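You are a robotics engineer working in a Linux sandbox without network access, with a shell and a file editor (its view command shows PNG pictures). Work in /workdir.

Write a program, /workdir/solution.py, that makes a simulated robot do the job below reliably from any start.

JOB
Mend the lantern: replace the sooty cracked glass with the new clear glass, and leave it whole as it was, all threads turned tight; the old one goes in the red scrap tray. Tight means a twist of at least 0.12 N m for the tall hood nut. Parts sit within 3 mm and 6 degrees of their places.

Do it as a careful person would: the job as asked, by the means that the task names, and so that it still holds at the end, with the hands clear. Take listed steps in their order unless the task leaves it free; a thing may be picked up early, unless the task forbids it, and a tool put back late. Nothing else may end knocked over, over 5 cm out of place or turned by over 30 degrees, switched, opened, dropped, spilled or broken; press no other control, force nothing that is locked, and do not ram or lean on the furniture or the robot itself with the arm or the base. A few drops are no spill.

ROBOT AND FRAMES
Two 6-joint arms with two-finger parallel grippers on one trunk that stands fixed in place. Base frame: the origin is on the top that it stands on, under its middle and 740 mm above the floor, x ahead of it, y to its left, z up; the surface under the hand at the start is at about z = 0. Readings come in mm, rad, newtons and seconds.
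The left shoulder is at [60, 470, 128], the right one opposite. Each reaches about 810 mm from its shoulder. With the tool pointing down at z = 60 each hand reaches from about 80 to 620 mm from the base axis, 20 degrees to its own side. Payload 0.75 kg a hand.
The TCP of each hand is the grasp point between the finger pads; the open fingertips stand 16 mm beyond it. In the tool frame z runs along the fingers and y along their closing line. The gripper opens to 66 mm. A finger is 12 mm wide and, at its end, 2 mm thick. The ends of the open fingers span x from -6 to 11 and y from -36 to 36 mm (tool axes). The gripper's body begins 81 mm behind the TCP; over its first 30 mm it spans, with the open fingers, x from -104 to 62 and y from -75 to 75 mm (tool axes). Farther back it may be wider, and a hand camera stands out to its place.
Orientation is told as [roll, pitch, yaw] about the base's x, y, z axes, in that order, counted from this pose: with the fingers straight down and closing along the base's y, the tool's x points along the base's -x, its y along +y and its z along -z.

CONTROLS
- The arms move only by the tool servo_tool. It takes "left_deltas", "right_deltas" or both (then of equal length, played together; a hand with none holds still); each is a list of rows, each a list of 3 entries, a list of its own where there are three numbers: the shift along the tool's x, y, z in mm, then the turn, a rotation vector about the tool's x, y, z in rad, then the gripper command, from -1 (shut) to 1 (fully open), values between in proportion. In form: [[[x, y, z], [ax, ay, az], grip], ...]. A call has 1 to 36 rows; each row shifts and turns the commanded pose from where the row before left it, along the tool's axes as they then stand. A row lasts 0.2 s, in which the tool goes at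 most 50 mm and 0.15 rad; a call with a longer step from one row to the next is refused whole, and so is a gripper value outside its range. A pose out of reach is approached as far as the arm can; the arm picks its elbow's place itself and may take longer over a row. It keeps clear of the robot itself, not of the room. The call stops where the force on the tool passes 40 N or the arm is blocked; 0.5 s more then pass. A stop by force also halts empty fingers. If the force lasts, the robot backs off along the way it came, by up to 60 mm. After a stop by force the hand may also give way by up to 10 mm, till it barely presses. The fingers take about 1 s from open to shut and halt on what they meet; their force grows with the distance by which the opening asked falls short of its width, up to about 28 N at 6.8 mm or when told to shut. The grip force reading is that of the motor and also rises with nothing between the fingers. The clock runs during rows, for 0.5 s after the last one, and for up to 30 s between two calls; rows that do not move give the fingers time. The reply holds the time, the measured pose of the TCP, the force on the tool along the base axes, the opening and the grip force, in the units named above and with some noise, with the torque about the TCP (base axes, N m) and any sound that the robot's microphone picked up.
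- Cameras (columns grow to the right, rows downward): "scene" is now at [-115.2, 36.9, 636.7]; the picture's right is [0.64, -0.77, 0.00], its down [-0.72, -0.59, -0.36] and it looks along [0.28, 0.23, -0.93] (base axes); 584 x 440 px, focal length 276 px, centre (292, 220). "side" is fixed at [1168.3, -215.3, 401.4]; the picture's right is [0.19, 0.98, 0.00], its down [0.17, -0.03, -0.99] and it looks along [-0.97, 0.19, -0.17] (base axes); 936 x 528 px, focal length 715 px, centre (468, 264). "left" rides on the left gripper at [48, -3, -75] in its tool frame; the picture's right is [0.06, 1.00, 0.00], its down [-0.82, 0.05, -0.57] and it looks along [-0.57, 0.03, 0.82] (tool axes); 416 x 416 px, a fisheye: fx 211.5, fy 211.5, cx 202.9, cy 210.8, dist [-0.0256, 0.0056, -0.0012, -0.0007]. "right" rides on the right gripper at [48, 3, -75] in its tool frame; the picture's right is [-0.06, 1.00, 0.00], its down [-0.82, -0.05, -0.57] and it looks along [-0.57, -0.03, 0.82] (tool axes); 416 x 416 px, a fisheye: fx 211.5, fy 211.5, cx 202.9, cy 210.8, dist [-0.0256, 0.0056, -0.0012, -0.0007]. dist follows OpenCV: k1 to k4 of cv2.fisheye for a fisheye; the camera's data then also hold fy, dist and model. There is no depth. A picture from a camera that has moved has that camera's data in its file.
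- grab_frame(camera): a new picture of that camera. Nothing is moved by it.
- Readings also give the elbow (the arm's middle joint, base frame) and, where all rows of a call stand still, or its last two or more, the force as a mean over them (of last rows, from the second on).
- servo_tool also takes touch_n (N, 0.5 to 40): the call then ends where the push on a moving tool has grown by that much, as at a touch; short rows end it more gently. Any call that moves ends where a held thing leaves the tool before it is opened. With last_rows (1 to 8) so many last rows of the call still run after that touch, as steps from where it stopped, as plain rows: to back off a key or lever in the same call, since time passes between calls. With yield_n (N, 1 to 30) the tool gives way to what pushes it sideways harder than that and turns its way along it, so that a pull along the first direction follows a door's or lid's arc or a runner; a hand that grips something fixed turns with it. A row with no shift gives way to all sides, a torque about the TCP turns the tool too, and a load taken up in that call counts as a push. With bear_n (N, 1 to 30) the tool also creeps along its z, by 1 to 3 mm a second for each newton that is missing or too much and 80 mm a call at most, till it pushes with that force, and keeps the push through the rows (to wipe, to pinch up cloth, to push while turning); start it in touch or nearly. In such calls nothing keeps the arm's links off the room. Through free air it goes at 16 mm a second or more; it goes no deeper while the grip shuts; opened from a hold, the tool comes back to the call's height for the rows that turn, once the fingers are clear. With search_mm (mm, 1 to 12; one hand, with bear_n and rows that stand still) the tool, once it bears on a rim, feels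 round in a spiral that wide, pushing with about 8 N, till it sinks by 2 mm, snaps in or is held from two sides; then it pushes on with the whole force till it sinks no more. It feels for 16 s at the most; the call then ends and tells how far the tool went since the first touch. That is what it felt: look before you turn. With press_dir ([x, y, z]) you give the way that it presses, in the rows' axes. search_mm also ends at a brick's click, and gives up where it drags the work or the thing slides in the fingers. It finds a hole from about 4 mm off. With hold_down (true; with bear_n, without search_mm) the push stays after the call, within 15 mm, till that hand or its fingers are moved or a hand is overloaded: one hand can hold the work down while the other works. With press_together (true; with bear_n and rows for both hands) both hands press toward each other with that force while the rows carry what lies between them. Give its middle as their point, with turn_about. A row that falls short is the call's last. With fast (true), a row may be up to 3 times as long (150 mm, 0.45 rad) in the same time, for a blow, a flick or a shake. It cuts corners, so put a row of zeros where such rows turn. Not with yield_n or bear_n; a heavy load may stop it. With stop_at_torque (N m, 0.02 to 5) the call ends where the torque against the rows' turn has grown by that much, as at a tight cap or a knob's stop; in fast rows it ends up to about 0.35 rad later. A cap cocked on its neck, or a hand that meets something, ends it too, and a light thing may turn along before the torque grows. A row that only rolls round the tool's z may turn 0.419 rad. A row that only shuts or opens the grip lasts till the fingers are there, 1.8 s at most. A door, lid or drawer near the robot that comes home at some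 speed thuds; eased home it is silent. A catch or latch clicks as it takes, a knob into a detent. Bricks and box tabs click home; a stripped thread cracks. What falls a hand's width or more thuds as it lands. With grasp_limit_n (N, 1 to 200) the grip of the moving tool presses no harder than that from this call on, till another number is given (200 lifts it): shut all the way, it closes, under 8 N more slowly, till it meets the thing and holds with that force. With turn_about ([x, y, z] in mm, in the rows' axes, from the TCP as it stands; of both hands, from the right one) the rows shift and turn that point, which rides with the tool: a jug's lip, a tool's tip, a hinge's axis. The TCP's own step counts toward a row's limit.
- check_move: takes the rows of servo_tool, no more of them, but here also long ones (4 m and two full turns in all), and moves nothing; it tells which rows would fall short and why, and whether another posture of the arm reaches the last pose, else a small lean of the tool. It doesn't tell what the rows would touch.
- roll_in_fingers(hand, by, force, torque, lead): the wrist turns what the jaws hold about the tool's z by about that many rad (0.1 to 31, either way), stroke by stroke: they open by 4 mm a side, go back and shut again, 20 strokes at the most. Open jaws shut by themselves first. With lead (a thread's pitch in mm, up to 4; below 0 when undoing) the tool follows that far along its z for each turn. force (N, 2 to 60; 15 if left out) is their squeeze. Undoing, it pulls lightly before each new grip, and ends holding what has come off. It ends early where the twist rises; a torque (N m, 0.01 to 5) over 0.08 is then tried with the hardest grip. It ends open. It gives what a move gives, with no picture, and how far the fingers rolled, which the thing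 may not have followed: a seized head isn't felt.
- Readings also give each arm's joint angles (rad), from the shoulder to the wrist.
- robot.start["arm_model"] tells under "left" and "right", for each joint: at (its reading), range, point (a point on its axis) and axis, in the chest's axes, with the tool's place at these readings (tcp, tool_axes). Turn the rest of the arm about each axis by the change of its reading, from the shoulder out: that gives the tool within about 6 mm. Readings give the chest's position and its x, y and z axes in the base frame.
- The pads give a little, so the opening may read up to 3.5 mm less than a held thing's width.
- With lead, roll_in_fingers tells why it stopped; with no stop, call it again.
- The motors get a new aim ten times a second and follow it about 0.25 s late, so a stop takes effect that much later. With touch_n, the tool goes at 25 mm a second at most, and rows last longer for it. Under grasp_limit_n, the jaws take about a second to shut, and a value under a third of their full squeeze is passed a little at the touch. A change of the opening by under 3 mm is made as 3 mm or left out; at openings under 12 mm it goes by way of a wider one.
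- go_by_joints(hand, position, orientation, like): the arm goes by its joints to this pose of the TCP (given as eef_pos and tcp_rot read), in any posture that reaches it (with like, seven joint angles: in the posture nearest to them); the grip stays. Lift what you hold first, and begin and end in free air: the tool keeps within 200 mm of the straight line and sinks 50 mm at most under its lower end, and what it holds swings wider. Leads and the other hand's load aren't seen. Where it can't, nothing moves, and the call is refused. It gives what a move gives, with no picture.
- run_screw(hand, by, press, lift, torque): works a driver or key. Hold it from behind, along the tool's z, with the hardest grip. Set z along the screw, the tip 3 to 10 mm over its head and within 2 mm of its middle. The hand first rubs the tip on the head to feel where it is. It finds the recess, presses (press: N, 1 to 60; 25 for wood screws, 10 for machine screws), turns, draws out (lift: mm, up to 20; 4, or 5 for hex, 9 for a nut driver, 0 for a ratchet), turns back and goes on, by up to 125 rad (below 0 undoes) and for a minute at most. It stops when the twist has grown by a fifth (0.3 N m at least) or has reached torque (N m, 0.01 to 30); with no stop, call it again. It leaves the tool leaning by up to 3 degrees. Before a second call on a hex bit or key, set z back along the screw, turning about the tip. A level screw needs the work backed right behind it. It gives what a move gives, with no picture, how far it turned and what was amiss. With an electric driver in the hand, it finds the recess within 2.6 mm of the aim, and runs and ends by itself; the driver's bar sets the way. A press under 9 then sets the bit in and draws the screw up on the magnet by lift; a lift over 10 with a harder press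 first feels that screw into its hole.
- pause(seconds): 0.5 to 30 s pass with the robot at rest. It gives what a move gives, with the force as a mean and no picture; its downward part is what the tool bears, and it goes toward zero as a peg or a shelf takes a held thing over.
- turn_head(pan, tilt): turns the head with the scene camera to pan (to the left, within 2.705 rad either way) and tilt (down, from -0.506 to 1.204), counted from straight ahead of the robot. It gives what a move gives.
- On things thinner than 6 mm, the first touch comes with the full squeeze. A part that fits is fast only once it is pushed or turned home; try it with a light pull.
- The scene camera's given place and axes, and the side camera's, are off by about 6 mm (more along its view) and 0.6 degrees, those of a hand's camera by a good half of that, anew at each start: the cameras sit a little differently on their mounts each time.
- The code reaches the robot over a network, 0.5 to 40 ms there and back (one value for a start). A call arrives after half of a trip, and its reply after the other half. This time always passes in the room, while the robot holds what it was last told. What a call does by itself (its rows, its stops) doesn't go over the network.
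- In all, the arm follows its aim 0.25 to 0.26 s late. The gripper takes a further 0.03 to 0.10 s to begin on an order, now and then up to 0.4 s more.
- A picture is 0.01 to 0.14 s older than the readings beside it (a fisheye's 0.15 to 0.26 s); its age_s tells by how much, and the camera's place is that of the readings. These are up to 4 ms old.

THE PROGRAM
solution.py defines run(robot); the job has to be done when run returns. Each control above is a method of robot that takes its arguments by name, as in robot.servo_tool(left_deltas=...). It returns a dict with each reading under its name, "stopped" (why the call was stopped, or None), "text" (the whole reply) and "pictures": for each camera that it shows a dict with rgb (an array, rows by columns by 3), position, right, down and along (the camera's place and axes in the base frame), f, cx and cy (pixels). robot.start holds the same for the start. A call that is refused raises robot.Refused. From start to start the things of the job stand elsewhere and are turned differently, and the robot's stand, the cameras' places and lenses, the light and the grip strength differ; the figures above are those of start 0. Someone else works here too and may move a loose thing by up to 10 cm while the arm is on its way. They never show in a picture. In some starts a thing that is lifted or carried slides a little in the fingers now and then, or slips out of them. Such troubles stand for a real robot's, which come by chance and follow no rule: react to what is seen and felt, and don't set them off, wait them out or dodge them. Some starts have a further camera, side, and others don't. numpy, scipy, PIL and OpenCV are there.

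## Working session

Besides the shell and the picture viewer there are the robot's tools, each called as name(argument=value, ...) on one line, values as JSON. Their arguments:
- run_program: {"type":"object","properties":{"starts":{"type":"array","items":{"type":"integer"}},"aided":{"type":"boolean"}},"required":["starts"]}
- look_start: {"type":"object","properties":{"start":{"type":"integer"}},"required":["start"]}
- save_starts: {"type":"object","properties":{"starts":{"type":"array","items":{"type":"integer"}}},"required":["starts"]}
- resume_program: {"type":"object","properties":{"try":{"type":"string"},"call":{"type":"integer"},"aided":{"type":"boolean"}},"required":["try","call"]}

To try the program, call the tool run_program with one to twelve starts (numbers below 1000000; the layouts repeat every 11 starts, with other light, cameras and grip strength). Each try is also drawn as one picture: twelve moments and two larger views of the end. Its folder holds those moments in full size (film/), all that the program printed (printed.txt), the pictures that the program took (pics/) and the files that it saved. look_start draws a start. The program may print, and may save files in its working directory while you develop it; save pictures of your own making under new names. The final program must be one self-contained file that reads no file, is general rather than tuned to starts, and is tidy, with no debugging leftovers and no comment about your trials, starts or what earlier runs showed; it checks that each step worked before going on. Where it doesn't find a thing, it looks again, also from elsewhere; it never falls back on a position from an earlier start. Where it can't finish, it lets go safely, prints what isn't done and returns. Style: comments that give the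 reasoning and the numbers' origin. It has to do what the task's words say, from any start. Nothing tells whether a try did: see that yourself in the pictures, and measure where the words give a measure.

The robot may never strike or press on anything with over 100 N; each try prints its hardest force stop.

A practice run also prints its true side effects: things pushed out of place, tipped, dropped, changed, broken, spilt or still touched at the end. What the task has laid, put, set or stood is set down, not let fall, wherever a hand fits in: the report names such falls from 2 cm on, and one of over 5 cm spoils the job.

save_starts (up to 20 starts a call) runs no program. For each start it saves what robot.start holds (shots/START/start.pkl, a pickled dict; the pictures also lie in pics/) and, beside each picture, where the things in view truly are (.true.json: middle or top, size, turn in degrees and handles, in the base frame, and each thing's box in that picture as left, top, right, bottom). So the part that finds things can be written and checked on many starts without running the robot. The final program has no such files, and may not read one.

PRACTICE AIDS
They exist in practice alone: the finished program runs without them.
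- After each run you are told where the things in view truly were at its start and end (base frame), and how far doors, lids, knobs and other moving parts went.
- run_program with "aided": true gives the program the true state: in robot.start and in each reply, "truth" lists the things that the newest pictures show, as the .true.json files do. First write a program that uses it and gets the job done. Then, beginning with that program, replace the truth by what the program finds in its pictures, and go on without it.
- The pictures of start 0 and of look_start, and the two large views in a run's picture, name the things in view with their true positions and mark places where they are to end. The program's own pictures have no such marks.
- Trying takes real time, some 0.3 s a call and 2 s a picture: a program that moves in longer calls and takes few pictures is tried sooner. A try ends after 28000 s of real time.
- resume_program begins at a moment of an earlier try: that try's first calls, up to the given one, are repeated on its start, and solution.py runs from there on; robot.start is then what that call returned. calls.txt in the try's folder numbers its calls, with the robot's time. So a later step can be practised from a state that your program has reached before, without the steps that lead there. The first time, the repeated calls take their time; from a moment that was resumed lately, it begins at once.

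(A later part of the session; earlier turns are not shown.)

```bash
cd /workdir; cat src/40_arm.py src/50_room.py
```

```text
# ----------------------------------------------------------------------------------------------
# The arms.
# ----------------------------------------------------------------------------------------------

def camera_mount(side):
    """The hand camera's nominal pose in the tool frame, from the robot's data."""
    s = 1 if side == "right" else -1
    u, _, v = np.linalg.svd([[-0.06 * s, -0.8167, -0.574], [0.9982, -0.049 * s, -0.0346 * s], [0, -0.575, 0.818]])
    return pose([48.0, 2.8 * s, -74.3], u @ v)


class Calibration:
    """What the pictures have taught about an arm: where its tool and camera truly are.

    The joints' readings are off by amounts that stay the same through a start, shoulder and elbow
    sag with the reach, and the camera sits off its mount.  These 14 numbers are fitted, along with
    the place of one upright thing (the mark), to sightings of it and of the hand's own fingers.
    """
    SPREAD = np.r_[0.025, 0.015, 0.025, 0.05, 0.025, 0.05,      # joint offsets: together the stated 2 to 6 degrees
                   3.0, 3.0, 7.0, 0.005, 0.005, 0.005,          # camera: the stated 3 mm and 0.3 degrees
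                   0.005, 0.01,                                 # sag at full reach
                   8.0, 8.0, 0.2, 0.1]                          # the mark: x, y as surveyed, its known height, its turn
    # What the readings cannot repeat: an encoder step is 0.0015 rad, and the gears have play.
    SLACK = np.diag(np.square([0.35, 0.35, 0.35, 0.003, 0.003, 0.003]))
    FINGER_SLACK = np.diag(np.square([0.15, 0.15, 0.15, 0.002, 0.002, 0.002]))

    def __init__(self, links, side):
        self.links, self.nominal = links, camera_mount(side)
        self.values, self.surveyed = np.zeros(18), np.eye(4)
        self.sightings, self.fingers = [], None

    def error(self, q, v=None):
        """True joint angles less the readings."""
        v = self.values if v is None else v
        upper, fore = np.sin(q[1] + 0.2), np.sin(q[1] + q[2])
        return v[:6] + np.r_[0, v[12] * (upper + fore) / 2, v[13] * fore, 0, 0, 0]

    def mount(self, v=None):
        return self.nominal @ nudge((self.values if v is None else v)[6:12])

    def mark(self, v=None):
        v = self.values if v is None else v
        return self.surveyed @ pose(v[14:17], rot_z(v[17]))

    def true_pose(self, q, v=None):
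        return self.links.forward(q + self.error(q, v))

    def readings_for(self, T):
        q = self.links.inverse(T)
        return q - self.error(q - self.error(q))

    def begin(self, mark):
        """Start afresh on a mark that stands at about this pose."""
        self.surveyed, self.sightings = mark, []
        self.values[14:] = 0

    @staticmethod
    def weights(fit, slack):
        return np.linalg.cholesky(np.linalg.inv(np.linalg.inv(fit.info + 1e-6 * np.eye(6)) + slack)).T

    def saw_mark(self, q, fit):
        """Take in a sighting.  Gives the worst of all sightings' misses, in units of their expected scatter."""
        self.sightings.append((q, inv(fit.pose), self.weights(fit, self.SLACK)))
        return self.solve()

    def saw_fingers(self, fit):
        self.fingers = fit
        self.solve()

    def solve(self):
        fingers = [(inv(fit.pose), self.weights(fit, self.FINGER_SLACK)) for fit in [self.fingers] if fit]

        def misses(v):
            mount, mark = self.mount(v), self.mark(v)
            return np.concatenate(
                [v / self.SPREAD] + [W @ twist(seen @ inv(mount)) for seen, W in fingers]
                + [W @ twist(seen @ inv(self.true_pose(q, v) @ mount) @ mark) for q, seen, W in self.sightings])

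        self.values = least_squares(misses, self.values, x_scale=self.SPREAD, loss="soft_l1", f_scale=2.0, max_nfev=20).x
        return np.abs(misses(self.values)[len(self.values):]).max()


class Arm:
    """An arm that is moved by true poses: calibration and the joints' friction are allowed for."""
    # Half the band in which a joint's friction lets its command move without it, from small steps to and fro.
    PLAY = np.radians([0.1, 0.42, 0.3, 0.16, 0.2, 0.1])

    def __init__(self, robot, side):
        self.robot, self.side = robot, side
        self.links = Linkage(side)
        self.cal, self.calibrated = Calibration(self.links, side), False
        self.load, self.grasp = None, None          # the thing that it holds, and that thing's pose in the tool frame
        self.take(robot.start)
        self.grip = float(np.clip(self.width / 33.0 - 1, -1, 1))
        self.forget_command()

    # -- state

    def take(self, reply):
        s = self.side
        axes = Rotation.from_euler("xyz", reply[s + "_tcp_rot"]).as_matrix() @ FINGERS_DOWN
        self.q = self.links.inverse(pose(reply[s + "_eef_pos"], axes))
        self.width = reply[s + "_gripper_width"]
        self.force = np.array(reply.get(s + "_mean force", reply[s + "_wrist_force"]))
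        self.twisting = -np.array(reply[s + "_ft_torque"]) @ axes[:, 2]     # N m against a roll about the tool's z
        self.reply = reply
        if self.load and self.width < self.load.kind.width - 6:
            self.forget_command()
            raise Slip

    def forget_command(self):
        """After a stop the robot takes the measured pose for the commanded one."""
        self.command, self.lean = self.q.copy(), np.zeros(6)

    @property
    def tool(self):
        return self.cal.true_pose(self.q)

    def azimuth(self, p):
        return bearing(p[:2] - self.links.shoulder[:2])

    def distance(self, p):
        return norm(p[:2] - self.links.shoulder[:2])

    def reaches(self, T):
        return self.links.allows(self.cal.readings_for(T))

    # -- moving

    def rows(self, commands, step=45.0, turn=0.14):
        """The rows that lead through these joint angles; the robot takes 50 mm and 0.15 rad a row."""
        rows, last = [], self.links.forward(self.command)
        for q in commands:
            for T in straight(last, self.links.forward(q), step, turn):
                change = twist(inv(last) @ T)
                rows.append([change[:3].tolist(), change[3:].tolist(), self.grip])
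                last = T
        return rows

    def run_rows(self, rows, **options):
        """Gives why the rows did not run to their end, or None."""
        for i in range(0, len(rows), 36):
            self.take(self.robot.servo_tool(**{self.side + "_deltas": rows[i:i + 36]}, **options))
            if self.reply["stopped"] or "out of reach" in self.reply["text"]:
                why = self.reply["stopped"] or "out of reach"
                self.forget_command()
                if self.load:
                    self.pause(1.0)     # if it has slipped out, the fingers show that by shutting
                return why
        return None

    def send(self, commands, **options):
        """Run through a list of commanded joint angles.  Gives why it stopped, or None."""
        before, lag = self.q, self.command - self.q
        stopped = self.run_rows(self.rows(commands), **options)
        if not stopped:
            self.command = commands[-1]
            crept = np.clip(self.lean + (self.command - self.q - lag) / self.PLAY, -1, 1)
            self.lean = np.where(np.abs(self.q - before) > np.radians(0.1), np.sign(self.q - before), crept)
        return stopped

    def follow(self, joints, rest=1, **options):
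        """Go through the given readings, with each joint's command led by its friction's band."""
        commands, last, lean = [], self.q, self.lean
        bias = self.command - self.q - self.lean * self.PLAY
        for q in joints:
            turning = np.abs(q - last) > np.radians(0.04)
            lean = np.where(turning, np.sign(q - last), lean)
            last = np.where(turning, q, last)
            commands.append(q + bias + lean * self.PLAY)
        return self.send(commands + commands[-1:] * rest, **options)

    def go(self, T, step=10.0, **options):
        """A straight move to the true pose T."""
        return self.follow([self.cal.readings_for(P) for P in straight(self.tool, T, step)], **options)

    def miss(self, T, point):
        """How far a point of the tool is from where the pose T has it, and the turn that is missing (base axes)."""
        now = self.tool
        return apply(T, point) - apply(now, point), rot_log(T[:3, :3] @ now[:3, :3].T)

    def creep(self, shift, turn, point):
        """A small shift of a point of the tool, and a turn about the vertical, with the wrist's bends left alone.

        Those two joints stick and then jump by half a degree, which is 2 mm at the fingertips.
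        """
        now = self.tool
        joints = [0, 1, 2, 5] if turn else [0, 1, 2]
        effects = []
        for j in joints:
            T = self.cal.true_pose(self.q + 1e-4 * np.eye(6)[j])
            effects.append(np.r_[apply(T, point) - apply(now, point), rot_log(T[:3, :3] @ now[:3, :3].T)[2]] / 1e-4)
        q = self.q.copy()
        q[joints] += 0.8 * np.linalg.solve(np.array(effects).T[:len(joints)], np.r_[shift, turn][:len(joints)])
        return self.follow([q], rest=0)

    def settle(self, T, point=(0, 0, 0), within=0.4, arm=0.0, heights=1.2):
        """Small steps till a point of the tool is where the pose T has it.  Gives the miss sideways.

        arm is how far from that point something else has to be in place, so that the turn about the vertical
        counts too.  The joints stick and slip, so each step is partly chance, and the demand eases as steps are spent.
        """
        force = self.force
        for attempt in range(20):
            shift, turn = self.miss(T, point)
            slack = within * (1 + attempt / 8)
            high, turned = abs(shift[2]) > heights * (1 + attempt / 8), abs(turn[2]) * arm > 0.8 * slack
            if attempt < 4 and norm(turn[:2]) > 0.015:
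                stopped = self.follow([self.q + 0.85 * (self.cal.readings_for(T) - self.q)], rest=0)
            elif high or turned or norm(shift[:2]) > slack:
                stopped = self.creep(shift * [1, 1, high], turn[2] * turned, point)
            else:
                break
            if stopped or norm(self.force - force) > 18:        # more than friction: something is in the way
                break
        return norm(self.miss(T, point)[0][:2])

    def lower(self, T, point, entry=0.0, within=0.4, arm=0.0, beyond=7.0):
        """Let what is held down toward the pose T till it bears on something.

        It is steered over its place till it is entry above T, where it meets what guides it; the hand starts
        6 mm or more above that.  Gives the height over T at which it ended.
        """
        pushes, lags, steered = [], [], False
        trace = []  #D
        for _ in range(150):
            shift = self.miss(T, point)[0]
            height = -shift[2]
            if height < -beyond:
                break
            if not steered and height < entry + 3.5:
                self.settle(moved(T, height * UP), point, within, arm, heights=3.0)
                steered = True
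                note('  steered', self.miss(T, point)[0], np.degrees(self.miss(T, point)[1]))  #D
                continue
            if steered and entry and height > entry - 2:
                stopped = self.creep([*shift[:2], -1.8], 0.0, point)
            else:
                above = self.tool if steered else moved(T, height * UP)
                stopped = self.follow([self.cal.readings_for(moved(above, -1.8 * UP))], rest=0)
            trace.append([*self.miss(T, point)[0], self.force[2]])  #D
            if stopped:
                break
            # While it sinks, the force reads the joints' friction alone.  Once it bears, the force grows by 2 N a mm.
            # Where there should be nothing to bear on, it takes more than friction's changes to be believed.
            if height + self.miss(T, point)[0][2] > 0.9:
                pushes.append(self.force[2])
                lags.append(self.command - self.q)
            elif self.force[2] > max(pushes[-6:], default=10.0) + (4.0 if steered else 10.0):
                if lags:
                    self.send([self.q + np.median(lags[-5:], axis=0)])      # take the push off before the fingers open
                break
        note('  trace', ' | '.join('%.1f %.1f %.1f %.0f' % tuple(t) for t in trace))  #D
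        return -self.miss(T, point)[0][2]

    def roll(self, angle, rate=0.4, **options):
        """Turn the wrist alone, about the tool's z, by rate a row at the most."""
        n = int(np.ceil(abs(angle) / rate))
        stopped = self.run_rows([[[0, 0, 0], [0, 0, angle / n], self.grip]] * n, **options) if n else None
        if n and not stopped:
            self.command = self.command + np.r_[np.zeros(5), self.links.sign * angle]
            self.lean = np.r_[self.lean[:5], np.sign(self.links.sign * angle)]
        return stopped

    def open_to(self, width):
        self.grip = float(np.clip(width / 33.0 - 1, -1, 1))
        self.send([self.command])

    def shut(self, squeeze):
        self.grip = -1.0
        self.send([self.command], grasp_limit_n=squeeze)

    def pause(self, seconds=0.5):
        self.take(self.robot.pause(seconds=seconds))

    def steady_twist(self, n=6):
        """The twist on the wrist as a mean: single readings scatter by 0.025 N m."""
        readings = [self.twisting]
        while len(readings) < n:
            self.pause()
            readings.append(self.twisting)
        return np.mean(readings)

    # -- looking

    def look(self, at_fingers=False):
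        """A picture of the hand camera, with its calibrated pose and with the fingers left out."""
        self.pause()        # a picture is up to 0.26 s old, and the arm is as late again
        picture = Picture(self.robot.grab_frame(camera=self.side)["pictures"][self.side])
        if at_fingers:
            self.measure_fingers(picture)
        picture.pose = self.tool @ self.cal.mount()
        for s in (-1, 1):
            corners = (FINGER_OUTLINE + [0, self.width / 2, 0]) * [1, s, 1]
            outline = np.vstack([np.linspace(a, b, 6) for a, b in zip(corners, np.roll(corners, -1, 0))])
            picture.cover(apply(inv(self.cal.mount()), outline))
        picture.clear[345:] = 0                                     # the gripper's body
        return picture

    def measure_fingers(self, picture):
        """The empty fingers' edges tell where the camera sits on the hand.

        Their ribs make faint edges 3 mm inside the true ones, so the fit with the most contrast of all
        pictures is kept; the fingers stand out best against the pale table.
        """
        shape = finger_edges(self.width)
        starts = search(picture, shape, inv(self.cal.nominal), offsets(9.0, 1.0, np.arange(-18.0, 19.0, 2.0)), 8)
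        fit = max((Fit(picture, shape, T, [4, 4, 4, 0.005, 0.005, 0.005], (4, 2.5, 1.5)) for T in starts),
                  key=lambda f: f.contrast)
        note('  fingers', fit.support, fit.contrast, twist(inv(self.cal.nominal) @ inv(fit.pose))[:3])  #D
        if fit.support > 0.88 and fit.contrast > (self.cal.fingers.contrast if self.cal.fingers else 0.7):
            self.cal.saw_fingers(fit)


# ----------------------------------------------------------------------------------------------
# The room: where things are, the ways between them, and the free places on the table.
# ----------------------------------------------------------------------------------------------

class Thing:
    """One thing of the job.  Its pose is where it was last seen or left, None while it is in a hand."""

    def __init__(self, name, kind, stud=0.0, shape=None):
        self.name, self.kind, self.stud = name, kind, stud      # stud: its x on the lantern
        self.shape = shape or kind.shape                        # how it looks when it is not on the lantern
        self.pose, self.mounted = None, False
        self.rest = kind.height         # the height of its top over the table while it is not on the lantern
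        self.rise = 0.0                 # how far it stands above its seat while it is on the lantern
        self.doubt = 0.0                # how far from its pose it may be, as long as no camera has seen it

    def slot(self, rise=None):
        """Its pose in the lantern's frame."""
        return pose([self.stud, 0, self.kind.seat - TANK.height + (self.rise if rise is None else rise)])

    def columns(self):
        """Upright cylinders that enclose it: rows of x, y, radius, bottom and top."""
        if not stands(self.pose):
            x, y, _ = apply(self.pose, (0, 0, -self.kind.height / 2))
            return [(x, y, np.hypot(self.kind.radius, self.kind.height / 2) + self.doubt, 0.0, self.kind.span(self.pose)[1])]
        solids = self.kind.shape.solids or [(0.0, self.kind.radius, 0.0, 0.0)]
        tops = apply(self.pose, [(x, 0, high) for x, _, _, high in solids])
        return [(x, y, solid[1] + self.doubt, 0.0, z) for (x, y, z), solid in zip(tops, solids)]


def rod(a, b, radius):
    """A slanted rod as a row of upright cylinders."""
    return [(x, y, radius, z - radius, z + radius) for x, y, z in np.linspace(a, b, int(norm(b - a) / radius) + 2)]


class Room:
    # The hand as balls (x, y, z, radius in the tool frame): slide rail, motor, camera and wrist.  They cover
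    # the gripper's stated extent, and what the side camera shows of the rest.
    HAND = np.array([(0, 55, -85, 32), (0, -55, -85, 32), (0, 0, -85, 38), (-78, 0, -108, 36), (-40, 0, -115, 30),
                     (50, 0, -80, 18), (0, 0, -140, 36), (0, 0, -195, 40)], float)
    MARGIN = 35.0       # wanted between the arm and all else: an arm not yet calibrated is up to 25 mm off
    CELL = 10.0         # the table map's grid

    def __init__(self, robot, arms, things):
        self.robot, self.arms, self.things = robot, arms, things
        # The head's mast, which leans back, and the arms' feet: plate, turret and the box behind it.
        self.fixed = [(0, 0, 50, 0, 50), (0, 0, 32, 0, 90)] + rod(90.0 * UP, np.array([-160.0, 0, 560]), 20.0)
        for x, y, _ in (arm.links.shoulder for arm in arms):
            self.fixed += [(x, y, 105, 0, 14), (x, y, 68, 0, 80), (x - 135, y, 70, 0, 58)]
        g = np.arange(-620, 621, self.CELL)
        self.grid = np.dstack(np.meshgrid(g, g, indexing="ij"))
        self.bare = np.zeros(self.grid.shape[:2], bool)         # where the table is known to be bare

    # -- the view from the head

    def overview(self, pans=(0.0, 1.3, -1.3)):
        """Pictures of the head camera; at its steepest tilt three of them cover all that the arms reach."""
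        pictures = []
        for pan in pans:
            self.robot.turn_head(pan=pan, tilt=1.2)
            self.robot.pause(seconds=0.5)
            pictures.append(Picture(self.robot.grab_frame(camera="scene")["pictures"]["scene"]))
        return pictures

    def map_table(self, pictures):
        """Note the bare table, and the leaflet's stand, which is the one tall thing that is not of the job."""
        ground = np.dstack([self.grid, np.zeros(self.bare.shape)])
        views = [picture.share(table_green, ground) for picture in pictures]
        self.bare = sum(match * seen for match, seen in views) > 0.45 * np.maximum(sum(seen for _, seen in views), 1)
        score, stand = LEAFLET.find(pictures, (0, 0, 0), 480, 10.0, np.arange(0, 2 * np.pi, 0.06))
        if score > 0.45:
            sheet = apply(stand, leaflet_points(np.linspace(-200, 200, 15), np.linspace(20, 265, 7)))
            self.fixed += [(x, y, 22, 0, z + 10) for x, y, z in sheet]

    def add_to_map(self, picture):
        """A hand camera sees the table behind what hides it from the head."""
        match, seen = picture.share(table_green, np.dstack([self.grid, np.zeros(self.bare.shape)]))
        self.bare |= seen & (match > 0.6) & (norm(self.grid - picture.pose[:2, 3]) < 300)

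    # -- keeping clear

    def obstacles(self, arm, skip=()):
        columns = list(self.fixed)
        for thing in self.things:
            if thing.pose is not None and thing not in skip:
                columns += thing.columns()
        for other in self.arms:
            if other is not arm and other not in skip:
                elbow, wrist, tool = other.links.chain(other.q)
                columns += rod(other.links.shoulder, elbow, 45.0) + rod(elbow, wrist, 45.0)
                columns += rod(wrist, tool[:3, 3] + 50 * UP, 90.0)
        return np.array(columns, float)

    def balls(self, arm, q):
        """Forearm, hand, fingers and load at the readings q: rows of x, y, z and radius."""
        elbow, wrist, tool = arm.links.chain(q + arm.cal.error(q))
        y = arm.width / 2
        hand = np.vstack([self.HAND, [(0, s * (y + dy), z, r) for s in (-1, 1) for dy, z, r in ((14, -40, 22), (0, 8, 8))]])
        if arm.load:
            kind = arm.load.kind
            rims = apply(arm.grasp, circles((0, kind.radius - 4), 4 - kind.height, 12))
            hand = np.vstack([hand, np.column_stack([rims, np.full(len(rims), 4.0)])])
        middles = np.vstack([np.linspace(elbow, wrist, 6), apply(tool, hand[:, :3])])
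        return np.column_stack([middles, np.r_[np.full(6, 35.0), hand[:, 3]]])

    def gaps(self, arm, joints, skip=(), table=False):
        """For each set of readings, the least distance from the arm to anything else; the table counts if asked for."""
        c = np.vstack([self.obstacles(arm, skip)] + [(0, 0, 2000, -100, 0)] * table)
        b = np.array([self.balls(arm, q) for q in joints])[:, :, None]
        beside = np.hypot(b[..., 0] - c[:, 0], b[..., 1] - c[:, 1]) - c[:, 2]
        above = np.maximum(b[..., 2] - c[:, 4], c[:, 3] - b[..., 2])
        apart = np.hypot(np.maximum(beside, 0), np.maximum(above, 0)) + np.minimum(np.maximum(beside, above), 0)
        return (apart - b[..., 3]).min(axis=(1, 2))

    def route(self, arm, goal):
        """Readings that lead to the tool pose goal: up, across (drawn in toward the shoulder if need be), down."""
        start = arm.tool
        ends = [arm.q, arm.cal.readings_for(goal)]
        if not arm.links.allows(ends[1]):
            raise Trouble("a place is out of the %s arm's reach" % arm.side)
        far = norm(goal[:3, 3] - start[:3, 3]) > 130

        def raised(T, z, within):
            for r in np.arange(min(arm.distance(T[:3, 3]), within), 130, -10):
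                q = arm.cal.readings_for(pose([*(arm.links.shoulder[:2] + r * heading(arm.azimuth(T[:3, 3]))), z], T[:3, :3]))
                if arm.links.allows(q):
                    return [q]
            return []

        best = (-np.inf, None)
        level = max(start[2, 3], goal[2, 3], 170.0 * far)       # on a longer way, above all that lies on the table
        for lift, within in itertools.product((0, 25, 55, 90, 140, 200), (600, 400, 300, 210)):
            z = level + lift
            keys = ends[:1] + raised(start, z, 600) + raised(start, z, within) + raised(goal, z, within)
            keys += raised(goal, z, 600) + ends[1:]
            joints = [arm.q]
            for q in keys[1:]:      # a row takes 0.2 s: these steps make 160 mm a second at a middling reach
                n = int(np.ceil((np.abs(q - joints[-1]) / [0.07, 0.07, 0.07, 0.1, 0.1, 0.12]).max() - 0.05))
                joints += list(np.linspace(joints[-1], q, n + 1)[1:])
            joints = joints[1:] or ends[1:]
            gaps = self.gaps(arm, [arm.q] + joints, table=True)
            places = np.array([arm.cal.true_pose(q)[:3, 3] for q in [arm.q] + joints])
            # Near its two ends a way cannot be much clearer than they are.
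            wanted = np.minimum.reduce([np.full(len(gaps), self.MARGIN)] + [
                gaps[i] - 3 + 0.3 * np.maximum(norm(places - places[i]) - 40, 0) for i in (0, -1)])
            spare = (gaps - wanted).min()
            if spare >= 0:
                return joints
            if gaps.min() > min(gaps[0] - 3, gaps[-1] - 3, 8):
                best = max(best, (spare, joints), key=lambda option: option[0])
        if best[1] is None:
            raise Trouble("the %s arm has no clear way" % arm.side)
        return best[1]

    def travel(self, arm, goal):
        for _ in range(3):
            if not arm.follow(self.route(arm, goal)):
                return
            arm.go(moved(arm.tool, 20 * UP))
        raise Trouble("the %s arm is held up on its way" % arm.side)

    def stow(self, arm):
        """Out of the other arm's way and of the head camera's view: straight ahead of its own shoulder."""
        T = pointing_down(arm.links.shoulder + [240, 0, 200], 0.0)
        if norm(arm.tool[:3, 3] - T[:3, 3]) > 30:
            self.travel(arm, T)

    # -- free places

    def free_places(self, thing, arms, near, kept=()):
        """Places to set a thing down, the best first: in reach of these arms, near a point, off the discs kept."""
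        bare = self.bare.copy()
        for x, y, r in [c[:3] for c in self.obstacles(arms[0], skip=[thing]) if c[3] < 60] + list(kept):
            bare &= norm(self.grid - (x, y)) > r
        room = cv2.distanceTransform(np.pad(bare, 1).astype(np.uint8), cv2.DIST_L2, 5)[1:-1, 1:-1] * self.CELL
        room -= thing.kind.radius
        # 30 mm cover the map's error and the open fingers; more is better, as someone may move things about.
        merit = np.where(room > 30, np.minimum(room, 70) / 50 + np.minimum(room, 120) / 150, -np.inf)
        merit -= norm(self.grid - near[:2]) / 300
        for arm in arms:
            out = self.grid - arm.links.shoulder[:2]
            merit -= 6 / len(arms) * ramp(norm(out), 470, 640) + 2 * ramp(norm(out), 260, 200)
            merit[(norm(out) < 200) | (norm(out) > 640) | (np.abs(np.arctan2(out[..., 1], out[..., 0])) > 2.7)] = -np.inf
        while merit.max() > -np.inf:
            place = self.grid.reshape(-1, 2)[merit.argmax()]
            merit[norm(self.grid - place) < 25] = -np.inf
            yield place
```

```bash
cd /workdir; sed -n 1,440p src/60_job.py
```

```text
# ----------------------------------------------------------------------------------------------
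# The job.
# ----------------------------------------------------------------------------------------------

TURNS = np.arange(-12, 12) * np.pi / 12     # the ways round in which a thing may be gripped
# How far a thing that stands on its support may be from a near guess: x, y, z, the two tilts, the turn.
STANDING = np.array([3.0, 3.0, 1.0, 0.006, 0.006, 0.05])
LEANING = np.array([3.0, 3.0, 2.0, 0.08, 0.08, 0.05])
SEATED = np.array([0.7, 0.7, 1.5, 0.004, 0.004, 0.01])
IN_HAND = np.array([1.5, 1.5, 1.5, 0.015, 0.015, 0.015])
LYING = np.array([1.0, 3.0, 3.0, 0.15, 0.01, 0.05])        # its x points down
FALLEN = np.array([3.0, 3.0, 3.0, 0.08, 0.08, 0.05])
ASKEW = np.array([5.0, 5.0, 5.0, 0.06, 0.06, 0.06])
WIDE = (7, 5, 3, 2, 1.5)    # px, the reaches of the search for edges from a poor guess
PADS = pose([0, 0, 8])      # the middle of where the pads hold a thing, in the tool frame
TIPS = pose([3.5, 0, 9])    # the same for a leaning hand; no corner of a finger is over 11.5 mm from it
# The leans with which a fallen nut is taken and set down.  The outermost two are a quarter turn apart, and
# keep the gripper's body 18 mm over the table.
SWINGS = ((-0.65, 0.92), (0.92, -0.65), (0.0, 0.0), (-0.65, -0.65), (0.45, 0.45), (0.92, 0.92))
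SURE = 0.6          # the support from which a fit is believed: true ones have 0.7 or more, chance ones under 0.5
SLANT = 0.235       # a nut on its side balances on its head, or slants by this much with its shank's end down
TRAY_FLOOR = 4.0
BRIM = 142.0        # the height of the hood's brim on the lantern
# How far over its seat a part meets what guides it: the seat ring's top for the glass, else the studs' tops.
ENTRY = {GLASS: 5.0, COLLAR: 13.0, HOOD: 10.0, NUT: 7.0}
# How far the hand steps aside (tool axes) for the camera to see the studs past a part that it holds.
ASIDE = {GLASS: (0, 0, 0), COLLAR: (0, 40, 0), HOOD: (0, 90, 0), NUT: (-18, 0, 0)}
PITCH = 0.8         # of the studs' thread, from the nut's rise per turn
THREAD = 5.2        # the nut's rise at which it comes free; it is then still 1.8 mm down on the stud's tip
TIGHT = 0.12        # N m, as the job asks
HARDEST = 200       # as a grasp limit: none


class Job:
    def __init__(self, robot):
        self.arms = [Arm(robot, "left"), Arm(robot, "right")]
        self.lantern, self.tray, self.board = Thing("lantern", TANK), Thing("tray", TRAY), Thing("board", BOARD)
        self.old, self.new = Thing("old glass", GLASS), Thing("new glass", GLASS, shape=clear_glass_shape())
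        self.collar, self.hood = Thing("collar", COLLAR), Thing("hood", HOOD)
        self.nuts = [Thing("first nut", NUT, STUD_X), Thing("second nut", NUT, -STUD_X)]
        self.parts = [self.old, self.new, self.collar, self.hood] + self.nuts
        for part in self.parts:
            part.mounted = part is not self.new
        self.room = Room(robot, self.arms, self.parts + [self.lantern, self.tray, self.board])
        self.main = None        # the arm nearer to the lantern
        self.glimpse = None     # where the last search saw something like what it sought, without being sure

    # -- what is known

    def shape_of(self, thing):
        if thing is not self.lantern:
            return thing.shape
        return Shape(TANK.shape, *[p.kind.shape.at(*p.slot()[[0, 2], 3]) for p in self.parts if p.mounted])

    def record(self, thing, place):
        """Note where a thing is.  One that looks the same when turned is taken to have turned the least."""
        if thing.kind.period and thing.pose is not None:
            turn = yaw_of(place) - yaw_of(thing.pose)
            place = place @ pose(R=rot_z(wrap(turn, thing.kind.period) - turn))
        thing.pose = place
        for part in self.parts:
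            if thing is self.lantern and part.mounted:
                part.pose = place @ part.slot()

    def survey(self):
        """Find the lantern, the tray and the board from the head, by their colours."""
        for arm in sorted(self.arms, key=lambda a: -abs(a.tool[1, 3])):
            self.room.stow(arm)
        pictures, wanted = [], [(self.lantern, HOOD, HOOD.seat), (self.tray, TRAY, 25.0), (self.board, BOARD, 8.0)]
        for pans in ((0.0, 1.3, -1.3), (0.6, 2.2, -2.2, -0.6)):
            pictures += self.room.overview(pans)
            for thing, kind, z in wanted:
                turns = np.arange(0, kind.period, 0.1) if kind is not HOOD else (0.0,)
                score, place = kind.pattern.find(pictures, (0, 0, z), 560, 5.0, turns)
                note('survey', thing.name, score, place[:3, 3], np.degrees(yaw_of(place)))  #D
                if score > 0.45:
                    self.record(thing, upright(place[:2, 3], thing.rest, yaw_of(place)))
            missing = [thing.name for thing, _, _ in wanted if thing.pose is None]
            if not missing:
                break
        else:
            raise Trouble("not found: " + ", ".join(missing))
        self.room.map_table(pictures)
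        # The clear glass hardly shows from the head.  It is on or by its board, where the hand will look for it.
        self.new.rest = BOARD.height + GLASS.height
        self.new.pose, self.new.doubt = upright(self.board.pose[:2, 3], self.new.rest), 90.0
        self.main = min(self.arms, key=lambda arm: arm.distance(self.lantern.pose[:3, 3]))

    # -- looking with the hand

    def look(self, arm):
        """A picture of the hand camera.  What the hand holds is measured in it, and then left out of it."""
        picture = arm.look()
        if arm.load:
            shape, guess = arm.load.shape, arm.tool @ arm.grasp
            fit = locate(picture, shape, guess, IN_HAND, offsets(2.0, 1.0, (-2.0, 0.0, 2.0)))
            if fit.support < 0.7:       # it may have slid in the fingers, or swung about the line between them
                swung = [arm.tool @ PADS @ pose(R=rot_y(a)) @ inv(PADS) @ arm.grasp for a in (0, -0.12, 0.12, -0.25, 0.25)]
                trials = offsets(10.0, 1.0, np.arange(-12.0, 5.0, 2.0))
                other = best_of(locate(picture, shape, T, ASKEW, trials, WIDE) for T in swung)
                fit = other if other.support > fit.support + 0.08 else fit
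            note('  held', arm.load.name, fit.support, fit.seen, twist(inv(guess) @ fit.place) * DEG, arm.width)  #D
            if fit.support > 0.5:
                arm.grasp = inv(arm.tool) @ fit.place
            picture.cover_shape(shape, inv(picture.pose) @ arm.tool @ arm.grasp)
        return picture

    def near_fit(self, picture, thing):
        """Fit a thing close to where it was last; the two arms' ideas of a place differ by up to 12 mm."""
        guess, spread, heights = upright(thing.pose[:2, 3], thing.rest, yaw_of(thing.pose)), STANDING, (0.0,)
        if not stands(thing.pose) or abs(picture.pose[2, 2]) < 0.5:     # a hand that leans far is less sure of heights
            guess, spread, heights = thing.pose, FALLEN, np.arange(-6.0, 7.0, 1.5)
        elif thing.kind is GLASS or tilt_of(thing.pose) > 0.06:         # it may stand on the edge of something
            guess, spread = thing.pose, LEANING
        turns = (-0.05, 0.0, 0.05) if thing.kind.period else (0.0,)
        return locate(picture, self.shape_of(thing), guess, spread, offsets(13.0, 1.0, heights, turns))

    def own_fit(self, picture, part):
        """Fit a part on the lantern by itself: it has some play there, a nut has its own height, and it may not be home."""
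        shape = part.kind.shape
        fit = locate(picture, shape, part.pose, SEATED, offsets(heights=np.arange(-3.0, 7.0)))
        if fit.support < SURE:
            tilted = [part.pose @ nudge([0, 0, 0, *(tilt * heading(way)), 0]) for tilt, way in
                      [(0.0, 0.0)] + [(0.12, way) for way in np.arange(4) * np.pi / 2]]
            trials = offsets(10.0, 1.0, np.arange(-2.0, 16.0, 2.0), (-0.1, 0.0, 0.1) if part.kind.period else (0.0,))
            other = best_of(locate(picture, shape, T, ASKEW, trials, WIDE) for T in tilted)
            fit = other if other.support > max(fit.support + 0.15, SURE) else fit
        return fit

    def far_fit(self, picture, thing, half=130.0, spread=STANDING, heights=(0.0,)):
        """Search a picture for a thing that may have been moved and turned: by its colour, or else by its rings."""
        shape, kind = self.shape_of(thing), thing.kind
        guess, rings = upright(thing.pose[:2, 3], thing.rest, yaw_of(thing.pose)), shape.rings()
        for twin in self.parts:
            if twin.kind is kind and twin is not thing and twin.pose is not None:
                picture.cover_shape(kind.shape, inv(picture.pose) @ twin.pose)
        if kind is NUT:
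            return self.fallen_fit(picture, thing, half)
        if kind is GLASS:
            spread, heights = LEANING, GLASS.height + np.array([0.0, BOARD.height]) - thing.rest
        if thing is self.lantern and self.hood.mounted:
            slot = self.hood.slot()[:3, 3]
            starts = [moved(HOOD.pattern.find([picture], guess[:3, 3] + slot, half, 3.0, heights=heights)[1], -slot)]
        elif kind.pattern:
            turns = (0.0,) if rings.curves else np.arange(0, kind.period, 0.06)
            starts = [kind.pattern.find([picture], guess[:3, 3], half, 2.0, turns, heights)[1]]
        else:
            trials = offsets(half, 2.0, heights)
            to_eye = picture.pose[:3, 3] - (guess @ trials)[:, :3, 3]
            steep = to_eye[:, 2] > 0.7 * norm(to_eye[:, :2])        # seen flat, a ring would fit any straight edge
            starts = [picture.pose @ T for T in search(picture, rings, inv(picture.pose) @ guess, trials[steep], 6)]
        trials = offsets(2.0)
        if kind is GLASS:
            trials = offsets(2.0, 1.0, (-4.0, 0.0, 4.0), tilts=0.09)
            starts = [pose(T[:3, 3], rot_exp([*tilt, 0])) for T in starts for tilt in disc(0.17, 0.17)]
        elif rings.curves:      # they give its place; the other edges then tell how it is turned
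            fits = sorted((locate(picture, rings, T, spread, offsets(4.0), WIDE) for T in starts), key=lambda f: -f.merit)
            trials = offsets(2.0, turns=np.arange(-0.1, 0.11, 0.025))
            starts = [fit.place @ pose(R=rot_z(turn)) for fit in fits[:2] for turn in np.arange(0, kind.period, 0.2)]
        return best_of(locate(picture, shape, T, spread, trials) for T in starts)

    def fallen_fit(self, picture, nut, half):
        """Search the table and the hood's brim for brass, and fit a nut to it: standing, on its head, or on its side."""
        attitudes = [(np.eye(3), STANDING), (rot_y(np.pi), STANDING)]
        attitudes += [(rot_z(turn) @ rot_y(np.pi / 2 - slant), LYING) for turn in TURNS for slant in (0.0, SLANT)]
        floors = [((*nut.pose[:2, 3], 0.0), half)] + [((*self.lantern.pose[:2, 3], BRIM), HOOD.radius)] * self.hood.mounted
        fits = []
        for _ in range(3):
            finds = [(floor[2], *NUT.pattern.find([picture], floor + 18 * UP, within, 2.0)) for floor, within in floors]
            finds = [find for find in finds if find[1] > 0.15 or not fits]
            for (floor, _, middle), (R, spread) in itertools.product(finds, attitudes):
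                guess = middle @ pose(R=R) @ pose(12 * UP)
                guess = moved(guess, (floor - NUT.span(guess)[0]) * UP)
                fits.append(locate(picture, NUT.shape, guess, spread, offsets(10.0, 1.0, (-3.0, 0.0, 4.0))))
            best = max(fits, key=lambda fit: fit.merit * fit.shown)
            if best.support * best.shown > 0.75:
                break
            for _, _, middle in finds:      # other things are yellow too, so the next best patch is tried as well
                picture.cover_shape(Shape().solid(16.0, -15.0, 15.0), inv(picture.pose) @ middle)
        return best

    def spot(self, arm, thing, half=130.0):
        """Take a picture and look for a thing where it should be, then all round.  Gives how far it was off, or None."""
        picture = self.look(arm)
        whole = self.lantern if thing.mounted else thing
        fit = self.near_fit(picture, whole)
        note('near', whole.name, fit.support, fit.keyed, fit.seen, twist(inv(whole.pose) @ fit.place) * DEG, fit.place[:3, 3])  #D
        if whole.doubt > 10 or not self.sure(fit, whole):
            fit = self.far_fit(picture, whole, half, LEANING if whole.doubt else STANDING)
            note('far', whole.name, fit.support, fit.keyed, fit.seen, fit.shown, fit.place[:3, 3], fit.place[:3, 2], truth(whole))  #D
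            # So wide a search meets more chance fits, and half a nut fits in many ways.
            if not self.sure(fit, whole) or fit.support < SURE + 0.05 or fit.shown < (0.8 if whole.kind is NUT else 0.4):
                self.glimpse = fit.place[:3, 3] if fit.support > 0.45 else None
                return None
            if whole.kind is NUT:
                whole.rest = fit.place[2, 3]
        before = thing.pose
        self.record(whole, fit.place)
        if thing.mounted:
            own = self.own_fit(picture, thing)
            note('  own', thing.name, own.support, own.seen, twist(inv(self.place_at(thing, whole)) @ own.place) * DEG)  #D
            if own.support > 0.5:
                rise = (inv(self.place_at(thing, whole)) @ own.place)[2, 3]
                thing.pose, thing.rise = own.place, rise * (thing.kind is NUT or rise > 2.5)
            elif thing.doubt:
                return None
        thing.doubt = 0.0
        return norm(thing.pose[:2, 3] - before[:2, 3])

    @staticmethod
    def sure(fit, thing):
        """Whether to believe a fit.  Its rings alone fit a thing however it is turned, so the other edges must agree."""
        return fit.seen >= 15 and fit.support > SURE and (fit.keyed > 0.38 or not thing.kind.period)

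    def viewpoint(self, arm, p, ahead, height, turn=0.0, lean=0.0, aside=0.0):
        """A tool pose over the point p, drawn back where that is out of reach; None where there is no room."""
        way = arm.azimuth(p)
        out = max(arm.distance(p) + ahead, 175.0)
        for higher, back in sorted(itertools.product((0, 40, 90, 150), (0, 20, 40, 70, 100, 140)), key=sum):
            xy = arm.links.shoulder[:2] + (out - back) * heading(way) + aside * heading(way + np.pi / 2)
            T = pointing_down([*xy, p[2] + height + higher], arm.azimuth(xy) + turn, lean)
            if out - back >= 175 and arm.reaches(T) and self.room.gaps(arm, [arm.cal.readings_for(T)])[0] > 25:
                return T
        return None

    def find(self, arm, thing):
        """Find a thing with the hand camera: from over its last place, else from other sides and higher up."""
        def shows_from(T, half):
            self.glimpse = None
            if T is not None:
                self.room.travel(arm, T)
            return T is not None and self.spot(arm, thing, half) is not None

        self.use(arm)
        whole = self.lantern if thing.mounted else thing
        for ahead, aside, height, turn in ((0, 0, 75, 0), (-60, 0, 130, 0), (20, 70, 130, 0.8), (20, -70, 130, -0.8),
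                                           (70, 0, 130, 0), (-110, 60, 110, 0), (-110, -60, 110, 0), (0, 0, 60, 1.5),
                                           (90, 120, 190, 0), (90, -120, 190, 0), (-150, 0, 190, 0)):
            half = 65.0 + height        # the higher the view, the wider the search
            if shows_from(self.viewpoint(arm, whole.pose[:3, 3], ahead, height + whole.doubt / 2, turn, aside=aside), half):
                return
            if self.glimpse is not None and shows_from(self.viewpoint(arm, self.glimpse, -25, 90, -turn), half):
                return
        raise Trouble("the %s is not to be found" % thing.name)

    def use(self, arm):
        for other in self.arms:
            if other is not arm:
                self.room.stow(other)

    def calibrate(self, arm, mark):
        """Teach an arm its own errors by looking at its fingers, and at one thing from several poses."""
        self.use(arm)
        arm.cal.begin(mark.pose)
        arm.open_to(66)
        # Ahead, height, turn, lean: first from well above, as the arm may be 25 mm off; the leaning view tells
        # the forearm's errors from the wrist's, the turned ones the wrist's from the camera's.
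        views = [(-30, 130, 0, 0), (-120, 90, 0, 0.3), (0, 75, 0, 0), (0, 75, 1.3, 0), (0, 75, -1.3, 0), (-60, 120, 0.6, 0),
                 (-70, 90, -0.6, 0.2), (40, 100, 0, -0.15)]
        low = 45 * (mark.rest < 100)        # a flat thing is larger, and fills the picture from farther off
        for ahead, height, turn, lean in views * 3:
            T = self.viewpoint(arm, mark.pose[:3, 3], ahead, height + low, turn, lean)
            if T is None:
                continue
            self.room.travel(arm, T)
            picture, known = arm.look(at_fingers=True), len(arm.cal.sightings)
            fit = locate(picture, self.shape_of(mark), mark.pose, ASKEW, offsets(6.0, 1.5), WIDE)
            if known < 2 or fit.support < 0.7:
                fit = best_of([fit, self.far_fit(picture, mark, 140.0, ASKEW, np.arange(-28.0, 29.0, 7.0))])
            note('sight', mark.name, fit.support, fit.keyed, fit.seen, twist(inv(mark.pose) @ fit.place) * DEG)  #D
            if not self.sure(fit, mark) or fit.seen < 60:
                continue
            shift = norm(fit.place[:2, 3] - mark.pose[:2, 3])
            self.record(mark, fit.place)
            if not known or shift > (25 if known == 1 else 8):      # more than is left of the arm's error: it was moved
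                start = arm.cal.mark()[:2, 3] if not known and shift < 45 else mark.pose[:2, 3]
                arm.cal.begin(upright(start, mark.rest, yaw_of(mark.pose)))
            fit.pose = inv(picture.pose) @ mark.pose
            worst = arm.cal.saw_mark(arm.q, fit)
            self.record(mark, arm.cal.mark())
            if known >= 2:
                self.room.add_to_map(picture)
            note('  cal', worst, np.degrees(arm.cal.values[:6]), arm.cal.values[6:9], mark.pose[:3, 3])  #D
            if len(arm.cal.sightings) >= 6:
                if worst < 6 and arm.cal.fingers:
                    arm.calibrated = True
                    return
                arm.cal.begin(mark.pose)
        raise Trouble("the %s arm gets no steady view of the %s" % (arm.side, mark.name))

    # -- choosing how to take a thing

    def place_at(self, thing, goal):
        """A thing's pose at a goal, which is the lantern, the tray or a point of the table."""
        if goal is self.lantern:
            return goal.pose @ thing.slot(0.0)
        if goal is self.tray:
            return upright(goal.pose[:2, 3], TRAY_FLOOR + thing.kind.height, yaw_of(goal.pose))
        return upright(goal, thing.kind.height)

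    @staticmethod
    def lift(kind, on_lantern):
        """How far a thing is lifted straight up: over the tray's rim, or 10 mm over what it passes on the lantern."""
        if not on_lantern:
            return 35.0
        return (COLLAR.seat if kind is HOOD else TANK.height) + 10.0 - (kind.seat - kind.height)

    def efforts(self, arm, thing, place, on_lantern, lean, spare=0.0):
        """For each of TURNS, how awkward it is to hold a thing at this place and to lift it clear; inf if impossible.

        spare is the reach that has to be left over.
        """
        kind = thing.kind
        grips = [place @ pointing_down([0, 0, kind.grip_z], turn, lean) for turn in TURNS]
        top, out = self.lift(kind, on_lantern) + 5, spare * heading(arm.azimuth(place[:3, 3]))
        low, high = ([arm.cal.readings_for(moved(T, z * UP)) for T in grips] for z in (-5, top))
        possible = np.array([arm.links.allows(a) and arm.links.allows(b) and arm.reaches(moved(T, [*out, top]))
                             for a, b, T in zip(low, high, grips)])
        skip = [thing, self.other(arm)] + (self.assembly() if on_lantern else [self.tray, self.board] * (kind is GLASS))
        gap = np.minimum(self.room.gaps(arm, low, skip), self.room.gaps(arm, high, skip))
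        above = self.room.gaps(arm, [arm.cal.readings_for(moved(T, 110 * UP)) for T in grips], skip)     # the way in
        # On the lantern the fingers close across the line of the studs: the camera then sees both, and beside
        # the glass the fingers have room for 45 degrees either way.
        across = np.abs(np.sin(TURNS)) * (on_lantern and kind is not NUT)
        effort = np.abs(np.array(low)[:, 5]) + 6 * ramp(np.minimum(gap, above), 35, 8) + 4 * lean + 3 * across
        return np.where(possible & (gap > 8) & (across < (0.72 if kind is GLASS else 2)), effort, np.inf)

    def best_grip(self, arm, thing, goal, source=None):
        """The least effort to take a thing to a goal, and the turn and lean of the grip for it."""
        options, keyed = [], goal is self.lantern and thing.kind.period
        start = (thing.pose, thing.mounted) if source is None else (self.place_at(thing, source), False)
        spare = 18.0 * (thing.kind is GLASS)        # a glass may change hands, and each arm has its own idea of a place
        for lean in (0.0, 0.2, 0.4) if thing.kind is GLASS else (0.0,):     # leaning out adds 40 and 80 mm of reach
            leaving = self.efforts(arm, thing, self.place_at(thing, goal), goal is self.lantern, lean, spare)
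            total = self.efforts(arm, thing, *start, lean, spare * (source is not None))
            total += leaving if keyed else leaving.min()
            options.append((total.min(), TURNS[total.argmin()], lean))
        return min(options)

    def assembly(self):
        return [self.lantern] + [part for part in self.parts if part.mounted]

    def other(self, arm):
        return self.arms[arm is self.arms[0]]

    def handover(self, thing, goal, giver):
        """A place where one arm can leave a thing for the other, or None."""
        options = [(self.best_grip(giver, thing, p)[0] + self.best_grip(self.other(giver), thing, goal, p)[0] + 0.1 * i, i, p)
                   for i, p in zip(range(14), self.room.free_places(thing, self.arms, self.lantern.pose[:3, 3]))]
        return min(options)[2] if options and min(options)[0] < np.inf else None

    def parking(self, arm, thing):
        """A place on the table for a part.  Room is kept for handing over, and for the larger parts to come."""
        middle, kept = self.lantern.pose[:3, 3], []
        if self.other(arm).distance(middle) > 500 and thing.kind is not GLASS:
            kept += [(*p, 60.0) for _, p in zip(range(1), self.room.free_places(self.old, self.arms, middle + [150, 0, 0]))]
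        for part in (self.hood, self.collar):
            if part.mounted and part.kind.radius > thing.kind.radius:
                kept += [(*p, 70.0) for _, p in zip(range(1), self.room.free_places(part, [arm], middle, kept))]
        for spared in (kept, []):
            for _, p in zip(range(30), self.room.free_places(thing, [arm], middle, spared)):
                if self.efforts(arm, thing, self.place_at(thing, p), False, 0.0).min() < 1.0:
                    return p
        raise Trouble("there is no room for the %s" % thing.name)

    # -- taking and leaving

    def take(self, arm, thing, goal):
        """Grip a thing that has just been seen, and lift it clear.  Gives whether the hand has it."""
        kind = thing.kind
        if not kind.period and not thing.mounted:       # a round thing's turn counts from the arm's own direction
            thing.pose = thing.pose @ pose(R=rot_z(arm.azimuth(thing.pose[:3, 3]) - yaw_of(thing.pose)))
        effort, turn, lean = self.best_grip(arm, thing, goal)
        note('grip', thing.name, effort, turn, lean)  #D
        if effort == np.inf:
            return False
        grip = pointing_down([0, 0, kind.grip_z], turn, lean)
        arm.open_to(kind.opening)
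        if not self.reach_round(arm, thing, lambda: thing.pose @ grip):
            return False
        arm.shut(kind.squeeze)
        status(arm, 'shut')  #D
        if abs(arm.width - kind.width) > 4:
            self.withdraw(arm, thing)
            return False
        arm.turn, arm.lean_out = turn, lean
        height = self.lift(kind, thing.mounted) - thing.rise * thing.mounted
        self.hold(arm, thing)
        arm.go(moved(arm.tool, height * UP), 4.0)
        self.look(arm)
        return True

    @staticmethod
    def clear_of(thing, T, by=12.0):
        """The tool pose T drawn up along a thing till the fingertips are this far over it, and over the studs beside it."""
        top = max(thing.kind.span(thing.pose)[1], TANK.height * thing.mounted)
        axis = thing.pose[:3, 2] if stands(thing.pose) else UP
        return moved(T, axis * max(top + by - apply(T, (0, 0, 16))[2], 0))

    def reach_round(self, arm, thing, grip):
        """Bring the open fingers down round a thing, to the tool pose grip(), with a last look from just above."""
        planned = grip()
        self.room.travel(arm, self.clear_of(thing, planned))
        off = self.spot(arm, thing)
        if off is None or off > 8 or norm(twist(inv(planned) @ grip())[3:]) > 0.25:
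            return False
        arm.settle(self.clear_of(thing, grip()), within=1.0, heights=4.0)
        # First till the fingertips are 10 mm down its side: should they land on it, they press with 20 N at the most.
        for T in [self.clear_of(thing, grip(), -10.0)] + [grip()] * bool(stands(thing.pose)):
            if arm.go(T, 6.0) or arm.tool[2, 3] - T[2, 3] > 6:
                self.withdraw(arm, thing)
                return False
        if stands(thing.pose):
            arm.settle(grip(), PADS[:3, 3], 0.6)
        else:       # the fingertips end so near to what it lies on that they have to feel their way
            arm.lower(grip(), PADS[:3, 3], within=0.8, beyond=0.0)
        return True

    def withdraw(self, arm, thing):
        """Open, and go up till the fingertips are over what they held."""
        if arm.grip == -1:
            arm.open_to(max(thing.kind.opening, arm.width + 11))
        arm.go(self.clear_of(thing, arm.tool, 14.0), 6.0)

    @staticmethod
    def hold(arm, thing):
        """From now on a thing counts as being in the hand."""
        arm.load, arm.grasp = thing, inv(arm.tool) @ thing.pose
        thing.pose, thing.mounted = None, False

    def release(self, arm, goal):
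        """From now on what the hand held counts as standing at a goal; the next look has to bear that out."""
        thing, arm.load = arm.load, None
        thing.pose, thing.mounted, thing.doubt = arm.tool @ arm.grasp, goal is self.lantern, 2.0
        thing.rest, thing.rise = self.place_at(thing, goal)[2, 3], THREAD * (thing.mounted and thing.kind is NUT)

    def offer(self, arm, goal, turn, attempt=0):
        """Let what the hand holds down at a goal till it bears.  Gives its height over its place, or None.
```

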